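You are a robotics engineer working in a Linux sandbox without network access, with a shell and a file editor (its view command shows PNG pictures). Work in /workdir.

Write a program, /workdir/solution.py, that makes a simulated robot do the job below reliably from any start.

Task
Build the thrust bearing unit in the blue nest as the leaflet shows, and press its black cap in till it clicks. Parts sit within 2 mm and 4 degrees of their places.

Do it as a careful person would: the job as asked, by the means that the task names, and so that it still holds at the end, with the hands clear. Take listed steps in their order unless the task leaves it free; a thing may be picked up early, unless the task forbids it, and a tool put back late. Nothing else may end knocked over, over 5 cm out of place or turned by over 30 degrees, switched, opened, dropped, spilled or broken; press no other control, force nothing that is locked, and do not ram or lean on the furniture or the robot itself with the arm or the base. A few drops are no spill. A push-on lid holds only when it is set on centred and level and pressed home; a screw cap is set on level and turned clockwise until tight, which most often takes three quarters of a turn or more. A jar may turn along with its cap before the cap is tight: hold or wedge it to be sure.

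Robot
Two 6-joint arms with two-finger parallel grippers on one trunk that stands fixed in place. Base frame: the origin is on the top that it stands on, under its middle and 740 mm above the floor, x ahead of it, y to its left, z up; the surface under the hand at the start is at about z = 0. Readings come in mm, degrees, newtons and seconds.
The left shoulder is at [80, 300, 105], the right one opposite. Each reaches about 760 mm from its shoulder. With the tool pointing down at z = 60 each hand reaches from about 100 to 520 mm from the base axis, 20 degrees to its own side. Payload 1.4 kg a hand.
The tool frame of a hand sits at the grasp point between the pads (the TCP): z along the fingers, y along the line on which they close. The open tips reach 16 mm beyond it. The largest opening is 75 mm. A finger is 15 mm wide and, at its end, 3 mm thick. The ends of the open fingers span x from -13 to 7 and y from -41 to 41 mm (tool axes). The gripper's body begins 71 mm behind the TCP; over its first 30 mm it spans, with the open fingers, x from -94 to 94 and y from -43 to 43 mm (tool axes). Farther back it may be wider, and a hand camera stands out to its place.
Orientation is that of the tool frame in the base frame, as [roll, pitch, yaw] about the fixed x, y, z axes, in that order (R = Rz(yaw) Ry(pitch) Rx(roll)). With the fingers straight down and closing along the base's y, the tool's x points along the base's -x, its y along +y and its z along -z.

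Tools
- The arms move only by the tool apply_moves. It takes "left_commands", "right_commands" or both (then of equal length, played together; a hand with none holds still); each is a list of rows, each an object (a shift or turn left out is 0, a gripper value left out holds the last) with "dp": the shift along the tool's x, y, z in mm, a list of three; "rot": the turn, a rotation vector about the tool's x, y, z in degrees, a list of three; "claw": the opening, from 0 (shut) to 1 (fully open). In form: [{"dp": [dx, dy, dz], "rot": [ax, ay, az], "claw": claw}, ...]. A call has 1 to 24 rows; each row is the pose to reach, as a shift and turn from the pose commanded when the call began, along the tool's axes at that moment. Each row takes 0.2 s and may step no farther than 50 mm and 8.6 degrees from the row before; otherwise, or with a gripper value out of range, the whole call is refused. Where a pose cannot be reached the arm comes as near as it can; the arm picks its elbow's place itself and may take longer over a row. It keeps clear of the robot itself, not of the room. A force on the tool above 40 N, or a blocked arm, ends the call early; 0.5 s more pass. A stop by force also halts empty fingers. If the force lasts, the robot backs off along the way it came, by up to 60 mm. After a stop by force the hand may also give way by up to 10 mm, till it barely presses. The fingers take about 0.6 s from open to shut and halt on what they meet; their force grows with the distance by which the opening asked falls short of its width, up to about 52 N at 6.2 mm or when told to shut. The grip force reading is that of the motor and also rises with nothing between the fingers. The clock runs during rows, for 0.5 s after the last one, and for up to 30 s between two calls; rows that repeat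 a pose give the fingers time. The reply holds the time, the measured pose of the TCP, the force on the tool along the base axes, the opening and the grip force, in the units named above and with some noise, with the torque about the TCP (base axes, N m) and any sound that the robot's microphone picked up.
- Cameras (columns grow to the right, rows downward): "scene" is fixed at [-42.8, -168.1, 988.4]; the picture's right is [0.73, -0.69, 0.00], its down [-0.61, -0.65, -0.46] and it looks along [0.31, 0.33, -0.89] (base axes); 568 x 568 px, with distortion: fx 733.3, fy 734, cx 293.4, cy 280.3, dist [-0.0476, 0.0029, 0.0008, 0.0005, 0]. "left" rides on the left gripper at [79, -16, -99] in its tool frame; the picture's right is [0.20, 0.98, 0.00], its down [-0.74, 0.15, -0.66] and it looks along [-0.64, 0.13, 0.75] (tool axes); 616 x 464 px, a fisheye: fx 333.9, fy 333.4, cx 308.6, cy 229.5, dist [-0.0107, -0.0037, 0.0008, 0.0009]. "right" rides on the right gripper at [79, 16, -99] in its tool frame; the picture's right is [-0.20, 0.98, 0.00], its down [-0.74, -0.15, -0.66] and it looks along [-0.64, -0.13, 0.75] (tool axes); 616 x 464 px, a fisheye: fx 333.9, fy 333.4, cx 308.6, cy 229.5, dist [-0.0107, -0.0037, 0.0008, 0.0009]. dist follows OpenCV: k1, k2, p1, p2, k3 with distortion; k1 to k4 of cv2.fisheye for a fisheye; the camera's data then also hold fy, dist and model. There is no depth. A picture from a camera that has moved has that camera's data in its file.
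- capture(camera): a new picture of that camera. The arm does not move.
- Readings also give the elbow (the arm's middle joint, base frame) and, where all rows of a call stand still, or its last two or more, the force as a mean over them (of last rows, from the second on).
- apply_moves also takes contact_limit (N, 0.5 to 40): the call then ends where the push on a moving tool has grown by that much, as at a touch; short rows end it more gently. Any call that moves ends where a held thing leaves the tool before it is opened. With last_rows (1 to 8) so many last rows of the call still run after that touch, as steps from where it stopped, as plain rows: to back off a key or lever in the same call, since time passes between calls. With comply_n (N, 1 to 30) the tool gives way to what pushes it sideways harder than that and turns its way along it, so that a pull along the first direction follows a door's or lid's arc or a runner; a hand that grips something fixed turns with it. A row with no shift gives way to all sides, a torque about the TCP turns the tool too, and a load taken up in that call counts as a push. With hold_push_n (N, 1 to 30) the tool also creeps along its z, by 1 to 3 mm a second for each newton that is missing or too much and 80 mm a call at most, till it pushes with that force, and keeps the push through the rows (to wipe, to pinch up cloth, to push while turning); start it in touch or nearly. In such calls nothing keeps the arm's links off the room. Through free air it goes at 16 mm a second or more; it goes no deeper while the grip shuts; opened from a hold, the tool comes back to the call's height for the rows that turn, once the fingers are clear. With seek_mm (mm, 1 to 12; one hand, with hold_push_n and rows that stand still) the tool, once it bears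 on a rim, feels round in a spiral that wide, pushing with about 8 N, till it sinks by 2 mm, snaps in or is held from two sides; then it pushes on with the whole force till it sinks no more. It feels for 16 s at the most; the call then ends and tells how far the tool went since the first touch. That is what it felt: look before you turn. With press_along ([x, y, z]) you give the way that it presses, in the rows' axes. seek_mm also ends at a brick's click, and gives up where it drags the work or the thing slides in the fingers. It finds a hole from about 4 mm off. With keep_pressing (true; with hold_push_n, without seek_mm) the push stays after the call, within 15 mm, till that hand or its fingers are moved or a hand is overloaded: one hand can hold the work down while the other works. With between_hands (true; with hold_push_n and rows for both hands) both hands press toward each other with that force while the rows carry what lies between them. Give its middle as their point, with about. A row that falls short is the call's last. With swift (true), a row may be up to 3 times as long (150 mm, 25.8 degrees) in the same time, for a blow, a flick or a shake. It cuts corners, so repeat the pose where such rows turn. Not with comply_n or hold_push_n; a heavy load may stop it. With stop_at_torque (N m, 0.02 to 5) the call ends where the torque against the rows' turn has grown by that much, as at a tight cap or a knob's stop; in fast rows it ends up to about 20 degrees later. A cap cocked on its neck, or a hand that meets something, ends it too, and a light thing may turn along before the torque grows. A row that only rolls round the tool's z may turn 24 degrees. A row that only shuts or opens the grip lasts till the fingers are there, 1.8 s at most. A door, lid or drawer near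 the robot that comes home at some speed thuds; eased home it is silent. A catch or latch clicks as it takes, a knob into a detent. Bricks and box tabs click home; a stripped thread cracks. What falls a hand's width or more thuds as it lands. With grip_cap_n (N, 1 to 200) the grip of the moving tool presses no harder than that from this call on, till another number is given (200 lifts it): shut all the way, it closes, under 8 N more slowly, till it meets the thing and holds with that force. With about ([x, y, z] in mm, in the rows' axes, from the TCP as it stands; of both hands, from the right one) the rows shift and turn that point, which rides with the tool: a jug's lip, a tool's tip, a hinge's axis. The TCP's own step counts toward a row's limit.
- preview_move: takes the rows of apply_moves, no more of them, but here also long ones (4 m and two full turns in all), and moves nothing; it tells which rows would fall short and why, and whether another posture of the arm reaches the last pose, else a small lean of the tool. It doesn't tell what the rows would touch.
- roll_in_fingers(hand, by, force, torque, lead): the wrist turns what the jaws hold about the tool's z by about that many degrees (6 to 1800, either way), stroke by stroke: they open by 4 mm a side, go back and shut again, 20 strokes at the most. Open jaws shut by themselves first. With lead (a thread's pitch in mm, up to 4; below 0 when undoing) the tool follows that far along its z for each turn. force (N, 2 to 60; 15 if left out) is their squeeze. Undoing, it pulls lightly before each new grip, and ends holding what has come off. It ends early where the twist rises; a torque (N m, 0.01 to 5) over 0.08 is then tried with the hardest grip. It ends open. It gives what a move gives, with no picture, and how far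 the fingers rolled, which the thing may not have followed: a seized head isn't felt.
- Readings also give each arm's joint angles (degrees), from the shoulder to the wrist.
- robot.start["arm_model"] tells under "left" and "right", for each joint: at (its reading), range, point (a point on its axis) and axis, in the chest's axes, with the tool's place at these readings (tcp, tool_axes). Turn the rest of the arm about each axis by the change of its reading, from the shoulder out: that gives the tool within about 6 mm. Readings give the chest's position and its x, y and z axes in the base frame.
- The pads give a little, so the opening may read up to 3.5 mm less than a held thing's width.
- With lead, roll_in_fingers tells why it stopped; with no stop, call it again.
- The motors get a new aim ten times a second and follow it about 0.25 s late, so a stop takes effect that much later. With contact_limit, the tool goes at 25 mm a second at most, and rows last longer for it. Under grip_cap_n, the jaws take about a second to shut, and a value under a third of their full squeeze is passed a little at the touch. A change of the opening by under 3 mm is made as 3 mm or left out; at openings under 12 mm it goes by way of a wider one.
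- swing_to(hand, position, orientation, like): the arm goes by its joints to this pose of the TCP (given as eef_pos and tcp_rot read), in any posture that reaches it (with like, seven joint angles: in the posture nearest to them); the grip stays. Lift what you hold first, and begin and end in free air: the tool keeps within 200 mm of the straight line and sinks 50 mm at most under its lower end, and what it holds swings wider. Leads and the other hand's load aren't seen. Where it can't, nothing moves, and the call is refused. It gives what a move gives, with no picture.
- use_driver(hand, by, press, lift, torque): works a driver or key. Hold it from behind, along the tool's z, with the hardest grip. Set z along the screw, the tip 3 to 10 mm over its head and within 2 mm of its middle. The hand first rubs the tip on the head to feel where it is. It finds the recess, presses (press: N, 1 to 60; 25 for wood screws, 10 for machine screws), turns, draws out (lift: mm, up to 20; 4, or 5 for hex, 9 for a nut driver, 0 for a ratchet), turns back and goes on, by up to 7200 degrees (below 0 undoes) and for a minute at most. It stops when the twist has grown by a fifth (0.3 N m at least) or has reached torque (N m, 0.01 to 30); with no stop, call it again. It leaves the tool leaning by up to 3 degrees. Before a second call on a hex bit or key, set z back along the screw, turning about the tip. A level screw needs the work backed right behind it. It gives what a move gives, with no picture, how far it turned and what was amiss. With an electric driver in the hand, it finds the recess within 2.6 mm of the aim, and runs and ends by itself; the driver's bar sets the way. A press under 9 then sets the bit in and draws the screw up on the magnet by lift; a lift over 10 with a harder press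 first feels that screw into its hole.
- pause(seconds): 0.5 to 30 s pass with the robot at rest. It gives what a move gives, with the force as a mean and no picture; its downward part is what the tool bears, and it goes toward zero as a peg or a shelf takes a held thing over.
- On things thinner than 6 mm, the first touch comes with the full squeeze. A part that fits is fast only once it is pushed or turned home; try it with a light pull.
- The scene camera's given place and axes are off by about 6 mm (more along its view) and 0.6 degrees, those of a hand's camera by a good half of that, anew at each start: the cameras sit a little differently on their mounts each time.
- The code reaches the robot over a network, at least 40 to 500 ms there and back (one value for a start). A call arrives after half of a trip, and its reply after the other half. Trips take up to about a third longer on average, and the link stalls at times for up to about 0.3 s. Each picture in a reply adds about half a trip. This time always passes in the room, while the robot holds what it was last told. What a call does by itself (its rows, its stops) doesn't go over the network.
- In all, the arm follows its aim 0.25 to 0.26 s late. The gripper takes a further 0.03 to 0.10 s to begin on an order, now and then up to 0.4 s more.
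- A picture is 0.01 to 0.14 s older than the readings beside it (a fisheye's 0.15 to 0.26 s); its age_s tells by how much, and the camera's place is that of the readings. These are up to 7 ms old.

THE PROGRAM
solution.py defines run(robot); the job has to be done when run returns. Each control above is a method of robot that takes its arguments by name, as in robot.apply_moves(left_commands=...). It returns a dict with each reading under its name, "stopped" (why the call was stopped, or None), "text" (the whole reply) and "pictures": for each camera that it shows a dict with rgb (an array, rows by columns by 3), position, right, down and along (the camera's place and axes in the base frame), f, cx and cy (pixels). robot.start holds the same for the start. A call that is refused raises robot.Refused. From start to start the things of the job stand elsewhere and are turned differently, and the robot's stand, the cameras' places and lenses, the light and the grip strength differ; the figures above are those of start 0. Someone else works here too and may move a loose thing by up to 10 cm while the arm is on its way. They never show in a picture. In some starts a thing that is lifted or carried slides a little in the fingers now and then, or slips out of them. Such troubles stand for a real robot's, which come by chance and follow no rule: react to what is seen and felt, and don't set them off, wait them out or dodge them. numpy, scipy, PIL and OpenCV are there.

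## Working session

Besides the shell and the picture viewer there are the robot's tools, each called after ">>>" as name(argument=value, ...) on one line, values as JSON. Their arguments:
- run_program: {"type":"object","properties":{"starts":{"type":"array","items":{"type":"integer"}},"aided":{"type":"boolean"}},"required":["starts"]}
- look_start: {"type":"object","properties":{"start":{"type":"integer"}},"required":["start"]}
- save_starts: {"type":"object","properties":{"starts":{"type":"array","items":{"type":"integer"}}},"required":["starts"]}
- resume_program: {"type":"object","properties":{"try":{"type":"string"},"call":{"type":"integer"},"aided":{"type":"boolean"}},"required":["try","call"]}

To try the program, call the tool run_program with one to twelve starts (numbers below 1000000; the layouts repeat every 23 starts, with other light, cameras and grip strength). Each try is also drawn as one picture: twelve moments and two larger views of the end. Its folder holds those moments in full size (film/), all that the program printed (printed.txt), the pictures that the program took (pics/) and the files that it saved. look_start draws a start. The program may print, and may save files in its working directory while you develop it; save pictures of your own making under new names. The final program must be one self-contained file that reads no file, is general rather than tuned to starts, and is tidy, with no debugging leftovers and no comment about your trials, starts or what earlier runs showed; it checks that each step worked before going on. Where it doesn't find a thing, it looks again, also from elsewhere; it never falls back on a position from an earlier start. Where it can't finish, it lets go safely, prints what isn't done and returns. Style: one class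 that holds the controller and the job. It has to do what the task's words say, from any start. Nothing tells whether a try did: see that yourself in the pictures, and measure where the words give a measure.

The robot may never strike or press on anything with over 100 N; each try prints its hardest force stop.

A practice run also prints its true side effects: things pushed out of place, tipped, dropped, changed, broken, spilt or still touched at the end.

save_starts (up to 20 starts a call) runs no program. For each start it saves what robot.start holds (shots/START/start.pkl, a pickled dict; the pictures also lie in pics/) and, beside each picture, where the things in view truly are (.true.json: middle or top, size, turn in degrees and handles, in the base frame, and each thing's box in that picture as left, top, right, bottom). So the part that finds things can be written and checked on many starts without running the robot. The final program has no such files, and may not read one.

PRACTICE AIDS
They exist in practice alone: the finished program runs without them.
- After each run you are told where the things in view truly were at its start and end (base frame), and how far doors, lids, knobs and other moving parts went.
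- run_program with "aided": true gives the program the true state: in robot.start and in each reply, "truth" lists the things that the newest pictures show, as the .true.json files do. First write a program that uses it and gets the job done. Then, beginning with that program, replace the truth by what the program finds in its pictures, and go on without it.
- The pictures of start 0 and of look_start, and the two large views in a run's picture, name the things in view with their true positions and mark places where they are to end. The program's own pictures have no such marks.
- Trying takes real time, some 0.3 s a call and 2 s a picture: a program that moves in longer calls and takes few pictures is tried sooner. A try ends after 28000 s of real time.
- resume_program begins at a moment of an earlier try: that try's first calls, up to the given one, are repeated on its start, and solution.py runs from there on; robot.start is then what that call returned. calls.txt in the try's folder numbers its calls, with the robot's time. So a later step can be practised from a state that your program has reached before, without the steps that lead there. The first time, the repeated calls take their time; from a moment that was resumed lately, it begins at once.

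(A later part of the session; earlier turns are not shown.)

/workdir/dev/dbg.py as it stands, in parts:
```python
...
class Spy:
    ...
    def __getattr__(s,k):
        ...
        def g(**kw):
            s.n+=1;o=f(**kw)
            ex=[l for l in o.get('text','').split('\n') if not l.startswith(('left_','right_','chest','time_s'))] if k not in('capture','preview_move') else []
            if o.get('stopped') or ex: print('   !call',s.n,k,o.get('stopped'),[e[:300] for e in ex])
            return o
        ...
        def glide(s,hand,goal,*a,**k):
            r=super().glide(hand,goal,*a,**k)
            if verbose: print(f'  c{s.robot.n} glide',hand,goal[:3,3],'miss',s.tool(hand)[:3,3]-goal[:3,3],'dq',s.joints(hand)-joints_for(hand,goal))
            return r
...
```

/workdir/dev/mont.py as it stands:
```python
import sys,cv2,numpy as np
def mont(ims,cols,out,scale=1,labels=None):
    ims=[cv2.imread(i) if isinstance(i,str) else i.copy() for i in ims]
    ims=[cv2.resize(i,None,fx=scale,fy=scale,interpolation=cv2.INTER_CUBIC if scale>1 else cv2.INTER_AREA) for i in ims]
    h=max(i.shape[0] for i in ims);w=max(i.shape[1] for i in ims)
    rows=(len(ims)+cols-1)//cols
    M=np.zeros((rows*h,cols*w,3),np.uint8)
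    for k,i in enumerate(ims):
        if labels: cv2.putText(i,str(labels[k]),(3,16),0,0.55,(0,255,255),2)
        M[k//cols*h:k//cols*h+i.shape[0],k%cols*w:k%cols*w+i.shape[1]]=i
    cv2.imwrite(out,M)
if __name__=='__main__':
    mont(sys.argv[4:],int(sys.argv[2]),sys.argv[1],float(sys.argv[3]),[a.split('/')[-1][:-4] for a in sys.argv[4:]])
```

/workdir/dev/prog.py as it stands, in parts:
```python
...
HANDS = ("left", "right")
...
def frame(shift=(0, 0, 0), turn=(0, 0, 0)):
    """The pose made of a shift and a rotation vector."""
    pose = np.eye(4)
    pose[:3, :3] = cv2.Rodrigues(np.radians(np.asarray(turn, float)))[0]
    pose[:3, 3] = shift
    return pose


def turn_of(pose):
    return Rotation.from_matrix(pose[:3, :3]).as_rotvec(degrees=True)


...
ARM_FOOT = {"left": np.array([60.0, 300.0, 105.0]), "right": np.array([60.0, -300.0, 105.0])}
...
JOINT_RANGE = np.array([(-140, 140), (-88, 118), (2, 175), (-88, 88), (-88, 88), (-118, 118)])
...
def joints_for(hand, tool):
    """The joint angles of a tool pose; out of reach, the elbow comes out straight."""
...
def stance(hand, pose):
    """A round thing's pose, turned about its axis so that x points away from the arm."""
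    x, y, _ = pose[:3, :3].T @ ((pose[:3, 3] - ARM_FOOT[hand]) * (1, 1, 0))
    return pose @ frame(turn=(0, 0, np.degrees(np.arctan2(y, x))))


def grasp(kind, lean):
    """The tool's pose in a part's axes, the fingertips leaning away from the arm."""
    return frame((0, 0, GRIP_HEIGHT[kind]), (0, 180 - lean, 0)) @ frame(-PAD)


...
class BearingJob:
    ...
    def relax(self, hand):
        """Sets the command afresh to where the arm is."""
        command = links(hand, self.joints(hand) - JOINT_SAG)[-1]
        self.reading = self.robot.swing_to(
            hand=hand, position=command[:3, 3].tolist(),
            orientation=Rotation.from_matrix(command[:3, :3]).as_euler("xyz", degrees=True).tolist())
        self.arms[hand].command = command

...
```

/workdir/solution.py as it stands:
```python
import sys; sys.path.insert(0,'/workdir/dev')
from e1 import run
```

```bash
cd /workdir/dev; sed -i "s/if not l.startswith(('left_','right_','chest','time_s'))\]/if not l.startswith(('left_','right_','chest','time_s','left joints allow','right joints allow','stops so far'))]/" dbg.py; grep -v "apply_moves None" ../runs/012_start10/printed.txt | cut -c1-260
```

```text
    fit#1 fingers sup 0.98 at [-4.4  -1.63  2.87] tilt [ 0.04 -0.58] d [-4.4  -1.63  2.87] [ 0.58  0.04 -0.47]
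  c3 glide left [260. 300. 120.] miss [-2.2  0.4  3.4] dq [-0.03 -1.05  0.01  0.44 -0.21 -0.13]
    fit#2 fingers sup 0.98 at [-0.79 -2.96  4.44] tilt [ 0.02 -0.04] d [-0.79 -2.96  4.44] [ 0.04  0.02 -0.24]
  c6 glide right [ 260. -300.  120.] miss [0.6 1.2 3.2] dq [ 0.14 -0.43 -0.44  0.26 -0.18  0.24]
===== cup right [ 205.  -200.5    0. ]
  c7 glide right [278.57   5.1  101.73] miss [-1.27  0.4  -0.63] dq [ 0.14 -0.2   0.42 -0.32 -0.06  0.22]
    fit#3 fingers sup 0.98 at [-0.79 -2.95  4.4 ] tilt [ 0.01 -0.02] d [-0.79 -2.95  4.4 ] [ 0.02  0.01 -0.19]
spot nest [(np.float32(0.87536126), array([278. ,  -7.5,   0. ]))]
    fit#4 nest sup 0.41 at [279.46  -5.37  -4.43] tilt [ 0.39 -0.89] d [ 1.46  2.13 -4.43] [ 0.86  0.46 -8.39]
    fit#5 nest sup 0.47 at [278.69  -6.16  -3.56] tilt [1.77 0.81] d [ 1.27  0.82 -3.56] [0.24 1.93 3.73]
    fit#6 nest sup 0.45 at [279.55  -5.28  -4.72] tilt [ 0.23 -0.91] d [ 2.7  -0.23 -4.72] [ 0.56 -0.76 15.25]
    fit#7 nest sup 0.77 at [278.15  -6.48  -0.92] tilt [2.36 0.04] d [ 1.02 -0.15 -0.92] [ 2.36  0.04 -0.11]
    fit#8 nest sup 0.44 at [279.61  -5.11  -4.71] tilt [ 0.17 -1.38] d [ 1.27 -2.59 -4.71] [-0.48 -1.3  -5.34]
    fit#9 nest sup 0.43 at [279.38  -5.39  -4.18] tilt [ 0.48 -1.08] d [-0.14 -2.52 -4.18] [-0.75 -0.92  5.71]
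  c9 glide right [ 206.4  -200.41   90.77] miss [-0.3  -1.39  1.53] dq [-0.21 -0.44 -0.06  0.33  0.11 -0.04]
    fit#10 fingers sup 0.98 at [-0.8  -2.95  4.43] tilt [ 0.02 -0.02] d [-0.8  -2.95  4.43] [ 0.02  0.02 -0.2 ]
spot cup [(np.float32(1.1209959), array([ 201.5 , -213.  ,   -0.92]))]
    fit#11 cup sup 0.64 at [ 202.01 -212.22   -3.19] tilt [1.88 0.18] d [ 0.93  0.35 -2.24] [-0.37 -0.33 -0.  ]
  c11 glide right [ 203.15 -212.05   50.52] miss [-1.25  0.95  8.08] dq [ 0.45 -0.38 -1.63  2.21 -0.07 -0.07]
    fit#12 fingers sup 0.98 at [-0.79 -2.94  4.43] tilt [ 0.02 -0.01] d [-0.79 -2.94  4.43] [ 0.01  0.02 -0.17]
    fit#13 cup sup 0.57 at [ 203.54 -213.17   -2.7 ] tilt [2.45 0.36] d [ 0.78 -1.61  0.53] [ 0.15  0.58 -0.  ]
  c13 glide right [ 205.   -212.91   28.99] miss [-2.4   2.41 28.91] dq [ 1.16 -2.88 -4.96  7.25  0.09  0.2 ]
    fit#14 fingers sup 0.98 at [-0.8  -2.94  4.44] tilt [ 0.02 -0.01] d [-0.8  -2.94  4.44] [ 0.01  0.02 -0.17]
    fit#15 cup sup 0.58 at [ 204.33 -212.43   -3.08] tilt [2.19 0.87] d [ 1.08  0.22 -0.34] [-0.57  0.04 -0.  ]
  c30 settle 16 calls miss [-1.34 -1.33 16.27] rot [ 4.58 39.51  2.5 ]
    fit#16 fingers sup 0.99 at [-0.79 -2.96  4.51] tilt [ 0.01 -0.03] d [-0.79 -2.96  4.51] [ 0.03  0.01 -0.21]
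    fit#17 cup sup 0.66 at [ 204.95 -213.2     1.89] tilt [1.3  1.38] d [-0.07 -0.94  4.98] [-0.9  -0.49 -0.  ]
  c32 jaws (0,) 59.2 54.7 moved [-0.32 -0.25 -9.97]
    fit#18 cup sup 0.25 at [ 206.68 -211.07    5.37] tilt [1.2  1.85] d [2.47 0.89 3.57] [-0.46  0.15  0.  ]
HELD [19.61  2.84 -9.37] [  2.7  -37.41   3.41]
  c34 glide right [ 216.15 -204.71   61.59] miss [ 5.85  4.41 15.31] dq [ 0.03 -2.06 -2.62  2.12 -0.01  0.6 ]
  c35 glide right [ 222.  -200.3  126.9] miss [  0.   -0.2 -48.2] dq [  0.01   2.43   8.07 -10.6    0.05  -0.07]
    fit#19 cup sup 0.42 at [ 216.56 -205.64   38.41] tilt [1.96 2.06] d [ 1.63 -1.22  4.36] [ 0.42  3.45 -0.  ]
HELD [18.34  1.41 -4.95] [  2.99 -33.95   3.62]
  c37 glide right [283.45  -2.93  97.82] miss [-28.05 -90.57 -49.22] dq [ -6.68 -30.44  68.18 -35.18   0.56   3.57]
  c38 glide right [282.5   -2.94  74.84] miss [-42.2  -93.26 -40.44] dq [ -6.02 -22.54  54.67 -24.65  -1.66   2.1 ]
    fit#20 cup sup 0.17 at [ 233.35 -102.43   -5.49] tilt [4.91 1.39] d [-0.49 -0.1   0.08] [ 0.14 -0.45  0.  ]
    fit#21 nest sup 0.50 at [278.18  -4.8   -0.36] tilt [2.39 0.35] d [ 1.68 -0.01  0.56] [ 0.03  0.31 -0.18]
   !call 40 apply_moves stopped in row 5 (right hand): the force on the tool passed its limit at 40 N (the readings are from after the stop); the commanded pose is now the measured one ["right joints allow a turn about the tool's z of: [110.0, -130.0]", 'stops
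  c40 glide right [282.18  -0.19  58.31] miss [ -91.98 -160.91  -23.51] dq [-10.32 -31.91  72.87 -25.43  -3.86   1.77]
    fit#22 cup sup 0.19 at [ 178.72 -168.65   -3.1 ] tilt [13.31  6.94] d [1.62 0.24 0.43] [-0.52  1.53  0.  ]
    fit#23 nest sup 0.00 at [278.18  -4.8   -0.36] tilt [2.39 0.35] d [ 0.  0. -0.] [ 0.  0. -0.]
  c57 settle 16 calls miss [1.34 2.12 0.3 ] rot [-17.41 -36.66   4.05]
    fit#24 cup sup 0.25 at [287.86  13.55  28.46] tilt [-14.05 -36.06] d [0.42 0.25 0.61] [-0.23 -0.02 -0.  ]
    fit#25 nest sup 0.83 at [278.89  -2.16   1.38] tilt [2.78 0.01] d [ 2.64 -0.62  1.78] [ 0.39 -0.34  0.5 ]
REL c58 before [17.18  3.12 14.49] [ 12.31 -41.83  -7.91] [-1.3, -2.0, -3.0]
REL c59 down [11.7   3.1  -7.59] [ 12.32 -38.14  -8.54] [-1.1, -2.7, -0.9]
REL c61 nudge [11.16  3.02 -7.95] [ 12.18 -37.81  -8.48] [-1.8, -2.3, 0.4]
  c63 jaws (67.4,) 67.3 0.0 moved [-0.7   2.82 -0.57]
REL c63 open [12.04  5.86 -6.56] [ 12.72 -37.75  -8.44] [-1.3, -1.5, -1.2]
  c65 glide right [275.4 -10.7  70.3] miss [ 3.3  4.3 -0.5] dq [ 0.09  1.47 -1.87  0.7  -0.02 -0.01]
  c66 jaws (75,) 75.1 0.1 moved [-0.18  0.18  0.19]
  c67 glide right [280.5   -2.06 103.07] miss [ 1.3   6.06 -2.47] dq [ 0.6   1.51 -1.61  0.26  0.28 -0.64]
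    fit#26 fingers sup 0.99 at [-0.79 -2.96  4.5 ] tilt [ 0.02 -0.02] d [-0.79 -2.96  4.5 ] [ 0.02  0.02 -0.21]
{'name': 'plated bearing cup', 'centre': [280.0, 0.0, 20.0], 'size': [60.0, 60.0, 27.0], 'yaw': -170.0, 'tilt': 0, 'foot_top_z': [6.0, 33.0]}
===== washer left [368.5 144.5  22. ]
  c70 glide right [ 260. -300.  120.] miss [ 1.2  3.1 -1.6] dq [ 1.22  0.37  0.07 -0.34  0.54  0.52]
  c71 glide left [278.57   4.91 101.73] miss [-2.97  0.69  1.97] dq [-0.24 -0.35  0.03  0.51 -0.   -0.6 ]
    fit#27 fingers sup 0.98 at [-4.4  -1.62  2.8 ] tilt [ 0.   -0.57] d [-4.4  -1.62  2.8 ] [ 0.57  0.01 -0.45]
spot nest [(np.float32(0.63122547), array([282.5,  -4.5,   0. ])), (np.float32(0.23870997), array([272.,  72.,   0.]))]
    fit#28 nest sup 0.36 at [280.14   0.24  12.43] tilt [ 1.64 -0.06] d [-2.36  4.74 12.43] [-0.03  1.64 -6.63]
    fit#29 nest sup 0.39 at [280.08   0.32  12.56] tilt [ 1.68 -0.15] d [ 0.31  5.38 12.56] [0.98 1.38 0.81]
    fit#30 nest sup 0.40 at [280.13   0.27  12.47] tilt [ 1.73 -0.09] d [ 2.94  4.44 12.47] [1.58 0.71 5.66]
    fit#31 nest sup 0.66 at [277.22   2.43  -0.68] tilt [ 1.99 -0.18] d [ 6.93  5.28 -0.68] [ 1.99 -0.17 -1.01]
    fit#32 nest sup 0.39 at [280.07   0.32  12.55] tilt [ 1.7  -0.15] d [ 5.39 -0.31 12.55] [ 1.34 -1.06  6.93]
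    fit#33 nest sup 0.39 at [280.1    0.28  12.52] tilt [ 1.68 -0.08] d [ 4.47 -2.94 12.52] [ 0.72 -1.52  4.15]
  c73 glide left [369.16 144.4   97.23] miss [-0.96  1.6   1.87] dq [ 0.14 -0.24 -0.1   0.48 -0.03  0.1 ]
    fit#34 fingers sup 0.98 at [-4.4  -1.62  2.81] tilt [ 0.   -0.57] d [-4.4  -1.62  2.81] [ 0.57  0.01 -0.46]
spot washer [(np.float32(0.92983127), array([363.5 , 136.5 ,  21.32])), (np.float32(0.84801996), array([329.  , 205.5 ,  21.32]))]
    fit#35 washer sup 0.78 at [363.03 137.28  21.33] tilt [1.73 0.49] d [-0.79  0.46 -0.01] [-0.47 -0.55 -0.  ]
  c75 glide left [363.61 137.36  59.24] miss [-0.71  0.94  1.96] dq [ 0.01 -0.41  0.09  0.22 -0.2  -0.19]
    fit#36 fingers sup 0.98 at [-4.4  -1.62  2.81] tilt [ 0.   -0.57] d [-4.4  -1.62  2.81] [ 0.57  0.   -0.47]
    fit#37 washer sup 0.79 at [364.25 137.74  21.04] tilt [1.98 0.25] d [ 0.86  0.99 -0.25] [0.09 0.33 0.  ]
  c77 glide left [364.9  137.75  36.96] miss [-0.8   0.35  1.64] dq [-0.04 -0.58  0.4  -0.15 -0.09 -0.14]
    fit#38 fingers sup 0.98 at [-4.4  -1.62  2.82] tilt [-0.   -0.57] d [-4.4  -1.62  2.82] [ 0.57  0.   -0.47]
    fit#39 washer sup 0.82 at [365.26 138.32  20.74] tilt [1.92 0.32] d [ 0.63  0.99 -0.26] [-0.03 -0.09  0.  ]
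  c81 settle 3 calls miss [0.18 0.26 0.44] rot [-0.77 -0.44  0.17]
    fit#40 fingers sup 0.98 at [-4.4  -1.62  2.82] tilt [-0.01 -0.58] d [-4.4  -1.62  2.82] [ 0.58 -0.   -0.47]
    fit#41 washer sup 0.82 at [365.18 137.88  20.74] tilt [1.84 0.39] d [ 0.13 -0.43 -0.01] [-0.03 -0.1   0.  ]
  c83 jaws (0,) 48.1 54.8 moved [-0.2   0.32 -0.17]
    fit#42 washer sup 0.81 at [366.62 138.33  20.  ] tilt [1.46 0.57] d [ 1.08  1.09 -0.7 ] [ 0.02 -0.42 -0.  ]
HELD [ 0.99 -0.01 -1.36] [-0.79 -0.07  0.04]
  c85 glide left [366.51 138.82  49.3 ] miss [-1.31  0.68 -2.8 ] dq [-0.    0.29  0.27 -0.06 -0.   -0.  ]
  c86 glide left [365.2 139.5  96.5] miss [-0.4  0.2 -0.6] dq [-0.   -0.19  0.38 -0.29  0.   -0.  ]
    fit#43 washer sup 0.78 at [366.59 138.63  76.78] tilt [0.79 0.77] d [ 1.7   0.06 -1.77] [ 0.13 -1.09  0.  ]
HELD [ 2.7   0.02 -3.13] [-0.66 -1.16  0.05]
  c88 glide left [277.31   6.12  94.62] miss [-1.31  0.08 -0.52] dq [-0.29  0.02  0.06  0.13 -0.33 -0.09]
  c89 glide left [276.52   6.19  71.63] miss [-1.32 -0.39 -0.33] dq [-0.2   0.02  0.04  0.06  0.01 -0.  ]
    fit#44 washer sup 0.72 at [278.08   1.52  53.41] tilt [-5.06  9.12] d [-0.41  0.05  0.57] [ 0.23  0.15 -0.  ]
    fit#45 nest sup 0.89 at [279.23   2.35  -0.72] tilt [ 2.16 -0.67] d [-0.04 -2.01  0.03] [ 0.18 -0.49 -0.  ]
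    fit#46 cup sup 0.43 at [279.41   1.94   4.26] tilt [ 2.16 -0.68] d [-0.36 -0.   -0.01] [-0. -0.  0.]
  c91 glide left [278.47   4.93  57.12] miss [-1.67 -1.03  0.08] dq [-0.34  0.1  -0.17  0.23 -0.08 -0.05]
    fit#47 washer sup 0.74 at [279.43  -0.17  39.46] tilt [-4.66  8.52] d [-0.16 -0.09  0.22] [ 0.02  0.33 -0.  ]
    fit#48 nest sup 0.92 at [279.67   2.43  -0.59] tilt [ 2.31 -0.78] d [ 0.09 -0.44  0.15] [ 0.14 -0.1   0.14]
    fit#49 cup sup 0.47 at [279.52   1.84   4.41] tilt [ 2.3  -0.78] d [-0.52  0.34 -0.  ] [-0. -0.  0.]
  c95 settle 3 calls miss [-0.1  -0.21  0.34] rot [-1.23  0.13  0.57]
    fit#50 washer sup 0.73 at [281.4    0.52  39.79] tilt [-5.74  7.9 ] d [-0.11 -0.    0.13] [-0.    0.06 -0.  ]
    fit#51 nest sup 0.93 at [278.03   1.71  -0.53] tilt [ 2.33 -0.9 ] d [-0.75  1.63  0.  ] [ 0.03 -0.12 -0.26]
    fit#52 cup sup 0.47 at [278.25   1.23   4.46] tilt [ 2.33 -0.9 ] d [-0.41 -0.02 -0.  ] [-0. -0.  0.]
REL c96 before [1.13 1.29 8.43] [  1.32 -11.92  -0.01] [-0.2, -0.2, -0.2]
REL c97 down [-0.2   1.49  1.19] [  1.32 -10.72   0.01] [-0.7, 1.5, 1.5]
REL c99 nudge [-0.48  1.44  1.38] [  1.32 -10.72   0.01] [-0.4, 0.7, 0.9]
  c101 jaws (56.1,) 56.3 0.0 moved [-0.5   1.05 -0.67]
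REL c101 open [-0.25  2.56  2.21] [  1.61 -10.72   0.08] [0.6, 0.1, 0.4]
  c103 glide left [278.6   5.9  81.3] miss [ 0.1  0.3 -1.1] dq [-0.01  0.18  0.01  0.02 -0.1  -0.  ]
  c104 jaws (75,) 75.1 0.0 moved [ 0.06 -0.08 -0.02]
  c105 glide left [279.39   1.12 101.16] miss [-1.09 -1.72  0.94] dq [-0.32 -0.03 -0.17  0.   -0.08 -0.07]
    fit#53 fingers sup 0.98 at [-4.4  -1.62  2.82] tilt [-0.01 -0.58] d [-4.4  -1.62  2.82] [ 0.58 -0.01 -0.47]
{'name': 'bearing washer', 'centre': [280.0, 0.0, 16.0], 'size': [50.0, 50.0, 4.0], 'yaw': -88.0, 'tilt': 0, 'foot_top_z': [14.0, 19.0]}
{'name': 'bearing washer', 'centre': [330.0, 205.0, 24.0], 'size': [50.0, 50.0, 4.0], 'yaw': -62.0, 'tilt': 0, 'foot_top_z': [22.0, 27.0]}
===== cage left [296.5 281.   22. ]
  c108 glide left [297.3  280.73  98.18] miss [2.4  1.57 3.32] dq [ 0.09 -0.51 -0.33 -0.16 -0.51 -0.09]
    fit#54 fingers sup 0.98 at [-4.4  -1.62  2.82] tilt [-0.01 -0.58] d [-4.4  -1.62  2.82] [ 0.58 -0.01 -0.47]
spot cage [(np.float32(0.70713514), array([293.  , 270.  ,  21.47]))]
    fit#55 cage sup 0.74 at [291.45 270.08  22.12] tilt [1.93 0.14] d [-1.57 -0.11  0.59] [-0.98 -0.54 -0.  ]
  c110 glide left [292.13 270.11  60.84] miss [-1.03  1.09 -1.04] dq [ 0.24 -0.09  0.34 -0.13  0.03  0.09]
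    fit#56 cage sup 0.75 at [292.48 269.86  22.12] tilt [2.29 0.19] d [ 1.04 -0.09  0.02] [-0.1   0.36 -0.  ]
  c112 glide left [293.26 269.9   38.83] miss [-0.26  0.4  -0.53] dq [ 0.03  0.12  0.02  0.01 -0.09  0.01]
    fit#57 cage sup 0.79 at [293.6  270.47  21.38] tilt [1.88 0.55] d [ 1.06  0.76 -0.69] [-0.3  -0.46  0.  ]
  c119 settle 6 calls miss [-0.05 -0.21 -0.59] rot [-0.36  0.41  0.2 ]
    fit#58 cage sup 0.79 at [293.61 270.72  21.45] tilt [1.66 0.5 ] d [-0.02  0.25  0.08] [ 0.08 -0.21  0.  ]
  c121 jaws (0,) 47.8 55.2 moved [-0.11 -0.09  0.02]
    fit#59 cage sup 0.78 at [294.37 269.88  20.61] tilt [1.29 0.85] d [ 0.88 -0.73 -0.83] [-0.3  -0.41  0.  ]
HELD [ 0.78 -0.2  -0.15] [-0.61 -1.03  0.14]
  c123 glide left [294.67 270.38  49.5 ] miss [-1.57 -0.08  0.4 ] dq [-0.06 -0.37  0.25  0.12 -0.01 -0.06]
  c124 glide left [293.1 270.3  99.9] miss [0.  0.2 1.9] dq [ 0.05 -0.51  0.01  0.01  0.01  0.05]
    fit#60 cage sup 0.74 at [292.94 270.32  85.41] tilt [0.85 0.78] d [-0.3   0.11  0.5 ] [0.12 0.07 0.  ]
HELD [ 0.47 -0.09  0.34] [-0.49 -0.96  0.14]
  c126 glide left [280.28   2.24  91.49] miss [-1.48 -0.74 -1.99] dq [-0.22  0.02  0.43 -0.42 -0.01 -0.3 ]
  c127 glide left [279.34   2.6   68.52] miss [-1.64 -0.1   0.28] dq [-0.22 -0.08  0.02  0.2  -0.01 -0.01]
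    fit#61 cage sup 0.80 at [278.92   0.09  52.77] tilt [-4.05  8.89] d [-0.16 -0.1   0.14] [-0.61  0.14  0.  ]
    fit#62 nest sup 0.86 at [278.15   1.41  -0.39] tilt [ 2.35 -0.86] d [-0.3  -0.12  0.15] [0.01 0.04 0.  ]
    fit#63 cup sup 0.43 at [277.81   2.2    4.62] tilt [ 2.34 -0.85] d [ 0.86  0.56 -0.02] [-0.    0.01 -0.  ]
  c129 glide left [278.38   3.28  54.57] miss [ 1.02  1.72 -0.87] dq [ 0.05 -0.11  0.34 -0.23 -0.59 -0.22]
    fit#64 cage sup 0.84 at [280.76   2.91  37.87] tilt [-5.06  8.32] d [-0.23 -0.02  0.23] [-0.    0.18 -0.  ]
    fit#65 nest sup 0.92 at [277.86   1.41  -0.44] tilt [ 2.45 -0.88] d [-0.01  0.29 -0.07] [ 0.1  -0.02  0.01]
    fit#66 cup sup 0.47 at [277.78   0.54   4.55] tilt [ 2.44 -0.88] d [-0.8   0.27  0.  ] [-0.   -0.01  0.  ]
  c131 settle 1 calls miss [-0.12 -0.16 -0.09] rot [ 0.38 -0.4  -0.39]
    fit#67 cage sup 0.87 at [279.8   -1.17  38.28] tilt [-4.57  9.35] d [ 0.19 -0.03 -0.16] [ 0.08 -0.06  0.  ]
    fit#68 nest sup 0.91 at [278.3    1.58  -0.42] tilt [ 2.43 -0.86] d [ 0.18 -0.44  0.04] [-0.02  0.02 -0.05]
    fit#69 cup sup 0.45 at [278.11   0.75   4.58] tilt [ 2.43 -0.86] d [-0.77  0.39 -0.  ] [-0. -0.  0.]
REL c132 before [ 1.29 -0.62  7.76] [ -0.4  -12.43   0.22] [0.4, 1.0, 0.1]
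REL c133 down [ 0.56 -0.61  2.79] [ -0.4  -11.63   0.24] [-1.0, 2.4, 4.0]
REL c135 nudge [ 0.26 -0.64  3.18] [ -0.3  -11.63   0.26] [0.3, -0.3, 2.2]
  c137 jaws (55.8,) 55.7 0.2 moved [ 1.09  0.22 -0.9 ]
REL c137 open [-1.16 -0.4   3.62] [ -0.21 -11.33   0.3 ] [-0.2, -0.1, -0.5]
  c139 glide left [277.2   3.3  80.2] miss [ 0.9 -1.6 -2. ] dq [-0.03  0.64 -0.37 -0.06  0.02  0.06]
  c140 jaws (75,) 74.8 0.0 moved [ 0.01 -0.14  0.1 ]
  c141 glide left [279.72   1.01 101.27] miss [-0.92 -1.21  1.03] dq [-0.26 -0.03 -0.2   0.1  -0.07  0.03]
{'name': 'roller cage', 'centre': [280.0, 0.0, 22.0], 'size': [49.0, 49.0, 6.0], 'yaw': -108.0, 'tilt': 0, 'foot_top_z': [19.0, 25.0]}
===== washer left [332.5 212.   22. ]
  c144 glide left [333.29 211.73  97.49] miss [0.41 0.97 0.21] dq [-0.17  0.04 -0.08  0.07 -0.62  0.13]
spot washer [(np.float32(0.94399315), array([327.5 , 204.  ,  21.58])), (np.float32(0.45633197), array([294.5 , 268.5 ,  21.58])), (np.float32(0.3041278), array([359.  , 141.  ,  21.58]))]
    fit#70 washer sup 0.80 at [327.28 203.61  21.3 ] tilt [2.08 0.53] d [-0.06 -0.44 -0.28] [-1.18 -0.8  -0.  ]
  c146 glide left [327.97 203.72  59.22] miss [0.23 0.38 1.38] dq [ 0.09 -0.13 -0.18  0.23 -0.03 -0.13]
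    fit#71 washer sup 0.76 at [328.01 203.69  21.71] tilt [2.21 0.52] d [0.64 0.31 0.43] [-0.04  0.13  0.  ]
  c148 glide left [328.73 203.79  37.62] miss [-0.33  0.81  0.48] dq [ 0.05 -0.35  0.28 -0.14 -0.15 -0.04]
    fit#72 washer sup 0.79 at [329.18 204.4   20.9 ] tilt [2.   0.73] d [ 0.89  1.08 -0.76] [-0.12 -0.27 -0.  ]
  c153 settle 4 calls miss [ 0.45 -0.33  0.49] rot [-0.26 -0.34  0.05]
    fit#73 washer sup 0.81 at [329.59 204.56  20.58] tilt [1.8  0.97] d [ 0.34  0.29 -0.3 ] [-0.17 -0.26 -0.  ]
  c155 jaws (0,) 48.1 55.3 moved [ 0.01 -0.22 -0.1 ]
    fit#74 washer sup 0.78 at [330.48 203.43  19.6 ] tilt [1.33 0.94] d [ 1.25 -0.74 -0.97] [ 0.19 -0.43  0.  ]
HELD [ 1.07 -0.07 -1.85] [-0.25 -0.36  0.11]
  c157 glide left [330.38 204.2   49.4 ] miss [-1.18  0.   -1.8 ] dq [-0.13  0.15  0.26 -0.12 -0.12 -0.13]
  c158 glide left [329.2 204.2  97.6] miss [ 0.4 -0.2  0.1] dq [ 0.04  0.   -0.03 -0.07  0.11  0.04]
    fit#75 washer sup 0.78 at [331.23 203.1   78.43] tilt [0.69 0.47] d [ 1.38  0.15 -1.44] [ 0.66 -0.65  0.  ]
HELD [ 2.46  0.07 -3.28] [ 0.41 -1.01  0.11]
  c160 glide left [279.48   4.2   95.08] miss [-1.28  0.1  -2.08] dq [-0.08  0.19  0.19 -0.02  0.13 -0.04]
  c161 glide left [278.51   4.55  72.11] miss [ 0.19  0.85 -0.21] dq [-0.06  0.19 -0.25  0.41 -0.39 -0.11]
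    fit#76 washer sup 0.69 at [281.21   1.31  53.52] tilt [-4.71  8.39] d [-0.32  0.03  0.33] [-0.07 -0.09 -0.  ]
    fit#77 nest sup 0.88 at [277.62   1.63  -0.29] tilt [ 2.48 -0.86] d [0.04 0.68 0.1 ] [ 0.05 -0.    0.07]
    fit#78 cup sup 0.48 at [277.07   2.58   4.72] tilt [ 2.48 -0.85] d [ 1.01  0.79 -0.03] [-0.01  0.01 -0.  ]
  c163 glide left [276.71   5.48  58.  ] miss [ 0.19 -0.28 -1.  ] dq [-0.02  0.17  0.02 -0.13 -0.04 -0.06]
    fit#79 washer sup 0.70 at [279.35   0.91  38.71] tilt [-4.52  8.43] d [ 0.06 -0.06  0.06] [ 0.14  0.28 -0.  ]
    fit#80 nest sup 0.92 at [277.85   1.14  -0.24] tilt [ 2.46 -0.9 ] d [-0.48 -0.24  0.07] [-0.03 -0.04 -0.05]
    fit#81 cup sup 0.50 at [277.97   0.36   4.75] tilt [ 2.46 -0.9 ] d [-0.71  0.09  0.01] [ 0. -0.  0.]
  c170 settle 6 calls miss [-0.19 -0.15 -0.33] rot [ 0.14 -0.2  -0.11]
    fit#82 washer sup 0.71 at [279.75  -1.04  39.54] tilt [-4.74  8.7 ] d [-0.14 -0.02  0.21] [ 0.31  0.14 -0.  ]
    fit#83 nest sup 0.92 at [278.31   1.31  -0.18] tilt [ 2.44 -0.84] d [ 0.18 -0.45  0.08] [-0.02  0.06  0.06]
    fit#84 cup sup 0.50 at [278.96   1.18   4.82] tilt [ 2.44 -0.84] d [-0.05 -0.44  0.03] [ 0. -0. -0.]
REL c171 before [ 0.97 -1.57  7.75] [  0.14 -11.99  -0.1 ] [0.5, -0.9, -1.1]
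REL c172 down [-0.19 -1.49  1.11] [  0.13 -10.89  -0.07] [-0.2, 0.3, 2.0]
REL c174 nudge [-0.39 -1.61  1.2 ] [  0.13 -10.89  -0.17] [0.4, 1.2, 0.5]
  c176 jaws (56.1,) 56.0 0.1 moved [ 2.65 -0.23 -0.75]
REL c176 open [-3.33 -1.82  0.94] [  0.12 -10.29  -0.16] [0.4, 0.2, -0.8]
  c178 glide left [274.7   6.3  81.1] miss [ 1.2 -0.8 -2.7] dq [ 0.07  0.74 -0.37  0.03  0.02  0.07]
  c179 jaws (75,) 75.1 0.1 moved [ 0.07 -0.22  0.09]
  c180 glide left [279.73   0.75 101.51] miss [1.17 1.05 0.29] dq [ 0.08 -0.26  0.29 -0.26 -0.41 -0.15]
{'name': 'bearing washer', 'centre': [280.0, 0.0, 16.0], 'size': [50.0, 50.0, 4.0], 'yaw': -88.0, 'tilt': 0, 'foot_top_z': [14.0, 19.0]}
{'name': 'bearing washer', 'centre': [280.0, 0.0, 27.0], 'size': [50.0, 50.0, 4.0], 'yaw': -97.0, 'tilt': 0, 'foot_top_z': [25.0, 29.0]}
===== cap right [ 332.5 -172.     0. ]
  c183 glide left [260. 300. 120.] miss [-0.2  1.5  1.9] dq [ 0.06 -0.33 -0.2   0.22 -0.38  0.26]
  c184 glide right [ 334.49 -171.94  100.06] miss [ 6.61  5.64 -3.26] dq [ 0.82  1.67 -1.26 -0.64  0.66 -0.17]
    fit#85 fingers sup 0.99 at [-0.79 -2.96  4.5 ] tilt [ 0.02 -0.02] d [-0.79 -2.96  4.5 ] [ 0.02  0.02 -0.21]
spot cap [(np.float32(1.1833469), array([ 327.5 , -180.  ,    1.38]))]
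    fit#86 cap sup 0.65 at [ 328.87 -179.29   -1.98] tilt [ 2.96 -0.34] d [ 1.69  0.02 -3.28] [0.39 0.01 0.  ]
  c186 glide right [ 330.98 -179.47   58.69] miss [ 1.52  2.37 -2.39] dq [ 0.55  0.93 -0.54 -0.06  0.44 -0.01]
    fit#87 cap sup 0.03 at [ 328.39 -179.95   -2.49] tilt [ 2.93 -0.33] d [-0.69 -0.42 -0.54] [-0.02 -0.01  0.  ]
  c188 glide right [ 330.48 -180.12   36.18] miss [-0.08  1.72 -4.48] dq [ 0.54  1.31 -0.47  0.1   0.44  0.14]
    fit#88 cap sup 0.04 at [ 328.04 -179.54   -2.47] tilt [ 2.89 -0.32] d [-0.15  0.51  0.01] [-0.02 -0.03  0.  ]
  c205 settle 16 calls miss [-2.19 -0.71 -9.43] rot [ 6.23  5.15 -4.35]
    fit#89 cap sup 0.03 at [ 328.74 -177.72   -1.1 ] tilt [ 2.99 -0.3 ] d [1.32 1.41 1.39] [ 0.02  0.09 -0.  ]
  c207 jaws (0,) 0.0 35.0 moved [-0.83  0.44 -0.31]
    fit#90 cap sup 0.05 at [ 328.93 -176.03   -0.14] tilt [ 2.94 -0.29] d [0.83 1.49 0.96] [-0.03 -0.04 -0.  ]
HELD [ 4.56  3.72 12.27] [ 6.89 -5.   -3.29]
  c209 glide right [ 329.42 -177.66   38.88] miss [4.18 3.46 0.62] dq [ 0.2   0.78 -1.2   0.13  0.    0.1 ]
  c210 glide right [ 333.6 -174.2   89.5] miss [3.  3.2 0.2] dq [ 0.27  0.69 -0.94  0.05 -0.   -0.03]
    fit#91 cap sup 0.05 at [ 338.47 -168.65   64.14] tilt [ 4.53 -0.48] d [1.63 0.   1.53] [ 0.82  1.86 -0.  ]
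HELD [ 6.04  3.44 13.92] [ 7.75 -3.17 -3.15]
  c212 glide right [281.17  -5.9   96.73] miss [ 0.03  2.3  -3.33] dq [ 0.36  1.17 -0.88  0.41  0.25 -0.4 ]
  c213 glide right [280.05  -5.9   73.76] miss [ 0.75 -0.5  -6.16] dq [ 0.02  0.96  0.09 -0.24  0.26 -0.34]
    fit#92 cap sup 0.12 at [282.21  -3.03  42.39] tilt [3.72 0.84] d [ 0.22 -0.33  0.31] [ 0.59  0.38 -0.  ]
    fit#93 nest sup 0.89 at [279.22  -6.21   0.38] tilt [2.82 0.22] d [-4.05 -0.36 -0.98] [ 0.04  0.21 -0.39]
    fit#94 cup sup 0.34 at [279.61  -6.5    5.37] tilt [2.82 0.21] d [-0.31 -0.15 -0.  ] [ 0. -0.  0.]
  c215 glide right [278.93 -10.01  54.48] miss [ 0.47 -0.39 -5.38] dq [-0.02  1.29 -0.54  0.38  0.04 -0.47]
    fit#95 cap sup 0.27 at [280.68  -8.28  23.56] tilt [ 2.62 -0.86] d [-1.   -0.4  -0.36] [ 0.62 -2.17  0.  ]
    fit#96 nest sup 0.97 at [279.92  -5.86   0.5 ] tilt [2.84 0.27] d [ 0.35 -0.69  0.15] [ 0.02  0.06 -0.07]
    fit#97 cup sup 0.50 at [279.15  -6.06   5.54] tilt [2.83 0.27] d [-0.23  1.01 -0.01] [-0.01 -0.   -0.  ]
  c232 settle 16 calls miss [1.29 2.3  0.32] rot [-0.56  0.55 -0.67]
    fit#98 cap sup 0.16 at [281.42  -3.48  29.66] tilt [3.66 1.01] d [ 0.17  0.12 -0.13] [-0.23  0.41  0.  ]
    fit#99 nest sup 0.96 at [279.18  -6.35   0.58] tilt [2.97 0.5 ] d [-0.49  0.74  0.04] [0.13 0.23 0.08]
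    fit#100 cup sup 0.38 at [278.59  -6.88   5.61] tilt [2.97 0.5 ] d [-0.57  0.85 -0.01] [-0. -0. -0.]
REL c233 before [3.49 0.63 4.19] [0.26 0.82 0.64] [-1.3, -2.1, -0.5]
REL c234 down [  1.5   -0.57 -15.33] [0.02 3.91 0.5 ] [-1.1, -2.9, 0.3]
  c236 jaws (8.0,) 8.1 0.1 moved [-0.63 -0.15 -0.7 ]
REL c236 open [  2.16  -0.61 -14.6 ] [-0.08  3.81  0.6 ] [-1.1, -2.6, -1.1]
  c238 glide right [280.5  -6.   66.7] miss [ 2.   2.7 -1.9] dq [ 0.02  0.86 -0.91  0.05  0.1   0.02]
  c239 jaws (75,) 75.1 0.0 moved [-2.09 -0.18 -1.72]
  c240 glide right [280.9   -5.98 102.26] miss [ 2.1   0.18 -1.46] dq [ 0.02  0.46 -0.33 -0.01  0.44 -0.5 ]
{'name': 'dust cap', 'centre': [348.0, -117.0, 17.0], 'size': [57.0, 57.0, 33.0], 'yaw': 165.0, 'tilt': 0, 'foot_top_z': [0.0, 33.0]}
  c243 glide right [ 260. -300.  120.] miss [-0.5  1.8 -1.6] dq [ 0.79 -0.29  0.58 -0.49  0.44  0.39]
```

View /workdir/runs/012_start10/film.png

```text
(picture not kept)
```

```bash
cd /workdir/runs/012_start10; python3 ../../dev/mont.py ../../dev/v.png 4 1.15 fit011* fit013* fit007* fit051* fit039* fit042* fit043* fit050* fit052* fit067* fit069* fit086*
```

```text
(no output)
```

View /workdir/dev/v.png

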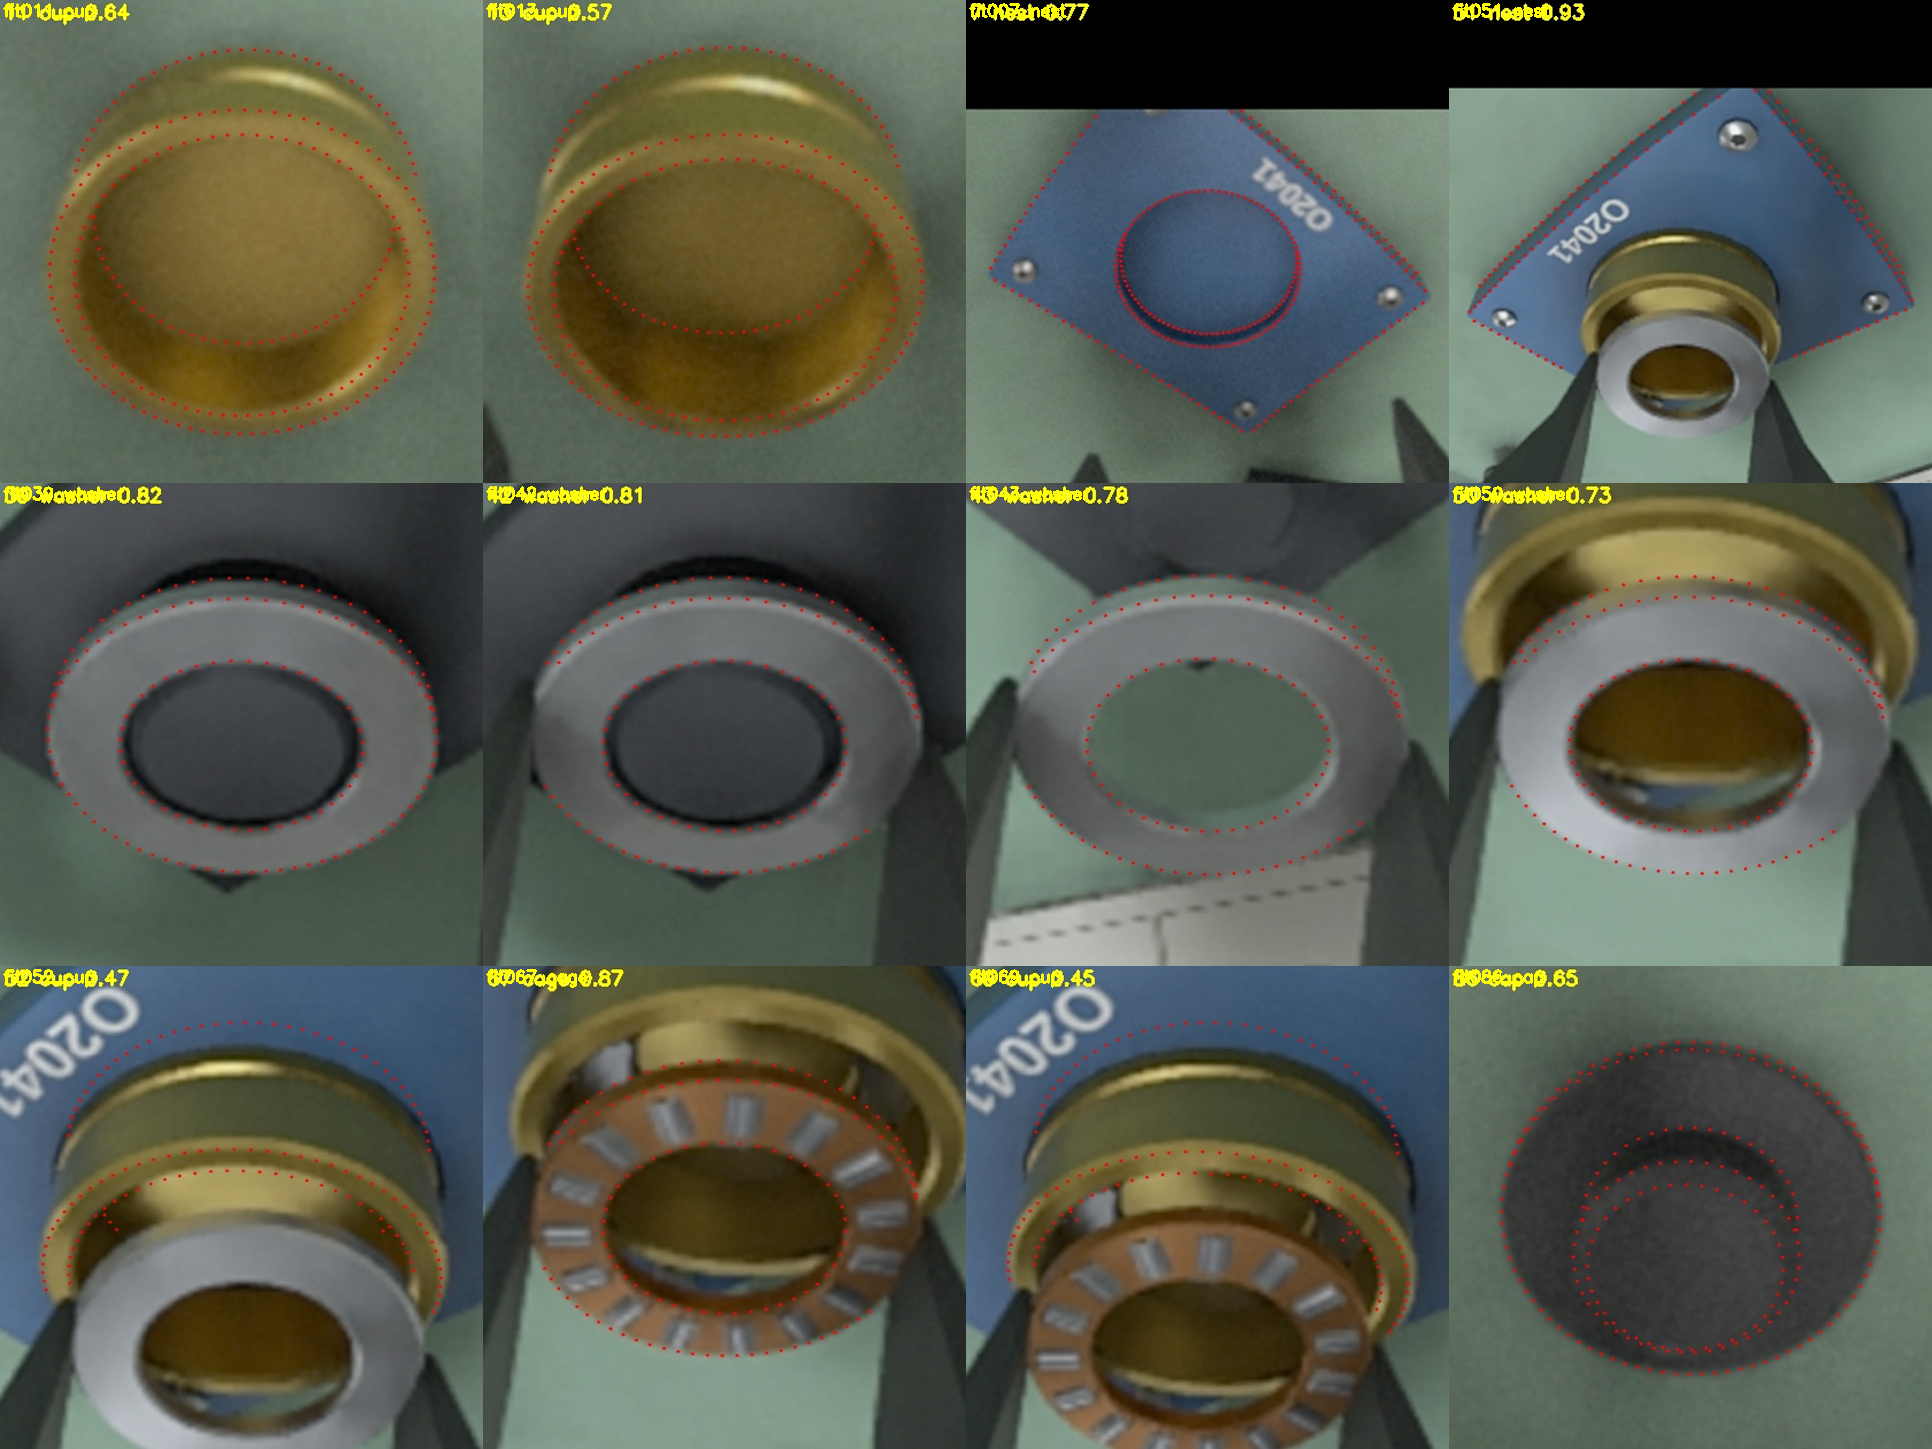

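```bash
cd /workdir/dev; head -12 ../runs/012_start10/calls.txt | cut -c1-200; cat > e2.py <<'E'
from dbg import *
class E(BearingJob):
    def pv(s,h,T):
        m=inv(s.arms[h].command)@T
        return s.robot.preview_move(**{h+'_commands':[dict(dp=m[:3,3].tolist(),rot=turn_of(m).tolist())]})
    def build(s):
        home={h:frame(ARM_FOOT[h]+(230,0,15),(0,175,0)) for h in HANDS}
        for h in HANDS: s.relax(h);s.glide(h,home[h]);s.relax(h)
        h='right';seen=set()
        def t(T):
            o=s.pv(h,T);k=o.get('right hand would fall short')
            key=''.join(c for c in o['text'] if not c.isdigit())
            if key not in seen and len(seen)<7: seen.add(key);print('\n',{k:v for k,v in o.items()})
            q=joints_for(h,T);mar=np.minimum(q-JOINT_RANGE[:,0],JOINT_RANGE[:,1]-q).min()
            return ('X' if k else '.')+('j' if mar<0 else ' ')
        for z in (15,35,70,120):
            for tilt in (-30,-20,-10,0,10,20,30,45):
                print(z,tilt,''.join(t(frame(ARM_FOOT[h]*(1,1,0),(0,0,30))@frame((r,0,z),(0,180-tilt,0))) for r in range(100,340,15)))
        print('mast')
        for y in (-120,-80,-40,0,40,80):
            print(y,''.join(t(stance(h,frame((x,y,0)))@grasp('cap',5)) for x in range(20,200,15)))
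        print('other')
        for y in (80,120,160,200):
            print(y,''.join(t(stance(h,frame((x,y,40)))@grasp('cap',30)) for x in range(100,400,30)))
def run(robot):
    E(robot).build()
E
sed -i 's/from e1/from e2/' ../solution.py
```

```text
1 2.2 s swing_to
2 2.6 s capture
3 5.8 s apply_moves
4 6.9 s swing_to
5 7.4 s capture
6 10.5 s apply_moves
7 14.5 s apply_moves
8 15.0 s capture
9 19.0 s apply_moves
10 19.4 s capture
11 21.6 s apply_moves
12 22.1 s capture
```

>>> run_program(starts=[10], aided=true)

```text
start 10: the program ran to its end; ended at 317 s after 630 calls; force stops 0; side effects: none; picture: runs/013_start10/film.png
truly, at the start (base frame, mm): plated bearing cup middle [206.0, -210.0, 14.0], turned 174.0 degrees; bearing washer middle [366.0, 138.0, 24.0], turned -62.0 degrees; roller cage middle [295.0, 272.0, 25.0], turned -62.0 degrees; bearing washer middle [331.0, 205.0, 24.0], turned -62.0 degrees; dust cap middle [332.0, -177.0, 17.0], turned 162.0 degrees; peg board middle [331.0, 205.0, 13.0], turned -62.0 degrees; leaflet middle [588.0, -10.0, 133.0], turned -88.0 degrees
truly, at the end (base frame, mm): plated bearing cup middle [206.0, -210.0, 14.0], turned 174.0 degrees; bearing washer middle [366.0, 138.0, 24.0], turned -62.0 degrees; roller cage middle [295.0, 272.0, 25.0], turned -62.0 degrees; bearing washer middle [331.0, 205.0, 24.0], turned -62.0 degrees; dust cap middle [332.0, -177.0, 17.0], turned 162.0 degrees; peg board middle [331.0, 205.0, 13.0], turned -62.0 degrees; leaflet middle [588.0, -10.0, 133.0], turned -88.0 degrees
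aches the last pose from here; it does with the tool turned by [-26.0, -15.0, -5.0] degrees about the base axes)", 'truth': [{'name': 'plated bearing cup', 'centre': [206.0, -210.0, 14.0], 'size': [60.0, 60.0, 27.0], 'yaw': 174.0, 'tilt': 0, 'foot_top_z': [0.0, 27.0]}, {'name': 'bearing washer', 'centre': [366.0, 138.0, 24.0], 'size': [50.0, 50.0, 4.0], 'yaw': -62.0, 'tilt': 0, 'foot_top_z': [22.0, 27.0]}, {'name': 'roller cage', 'centre': [295.0, 272.0, 25.0], 'size': [49.0, 49.0, 6.0], 'yaw': -62.0, 'tilt': 0, 'foot_top_z': [22.0, 28.0]}, {'name': 'bearing washer', 'centre': [331.0, 205.0, 24.0], 'size': [50.0, 50.0, 4.0], 'yaw': -62.0, 'tilt': 0, 'foot_top_z': [22.0, 27.0]}, {'name': 'dust cap', 'centre': [332.0, -177.0, 17.0], 'size': [57.0, 57.0, 33.0], 'yaw': 162.0, 'tilt': 0, 'foot_top_z': [0.0, 33.0]}, {'name': 'peg board', 'centre': [331.0, 205.0, 13.0], 'size': [230.0, 72.0, 26.0], 'yaw': -62.0, 'tilt': 0, 'foot_top_z': [0.0, 26.0]}, {'name': 'leaflet', 'centre': [588.0, -10.0, 133.0], 'size': [420.0, 193.0, 265.0], 'yaw': -88.0, 'tilt': 0, 'foot_top_z': [0.0, 265.0]}], 'pictures': {}}
15 10 X X X X X X . . . . . . . . . . 
15 20 X X X X X X X . . . . . . . . . 
15 30 X X X X X X X X . . . . . . . . 
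15 45 XjXjX X X X X X . . . . . . . . 
35 -30 . . . . . . . . . . . . .jXjXjXj
35 -20 X X . . . . . . . . . . . . . . 
35 -10 X X X . . . . . . . . . . . . . 
35 0 X X X X . . . . . . . . . . . . 
35 10 X X X X X X . . . . . . . . . . 
35 20 X X X X X X X . . . . . . . . . 
35 30 X X X X X X X X . . . . . . . . 
35 45 XjXjX X X X X X . . . . . . . . 
70 -30 . . . . . . . . . .jXjXjXjXjXjXj
70 -20 . . . . . . . . . . . . . . .jXj
70 -10 X . . . . . . . . . . . . . . . 
70 0 X X X . . . . . . . . . . . . . 
70 10 X X X X X . . . . . . . . . . . 
70 20 X X X X X X . . . . . . . . . . 
70 30 X X X X X X X X . . . . . . . . 
70 45 X X X X X X X X X . . . . . . . 
120 -30 XjXjXjXjXjXjXjXjXjXjXjXjXjXjXjXj
120 -20 Xj. . . . . .jXjXjXjXjXjXjXjXjXj
120 -10 . . . . . . . . . . . . . . .jXj
120 0 . . . . . . . . . . . . . . . . 
120 10 . . . . . . . . . . . . . . . . 
120 20 X X . . . . . . . . . . . . . . 
120 30 X X X X X . . . . . . . . . . . 
120 45 X X X X X X X X . . . . . . . . 
mast
-120 X X X X X X . . . . . . 
-80 X X X X X . . . . . . . 
-40 X X X X X . . . . . . . 
0 X X X X X X . . . . . . 
40 X X X X X . . . . . . . 
80 X X X . . . . . . . . . 
other
80 . . . . . . . . . . 
120 . . . . . . . . . . 
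160 . . . . . . . . . . 
200 . . . . . . . . . X
```

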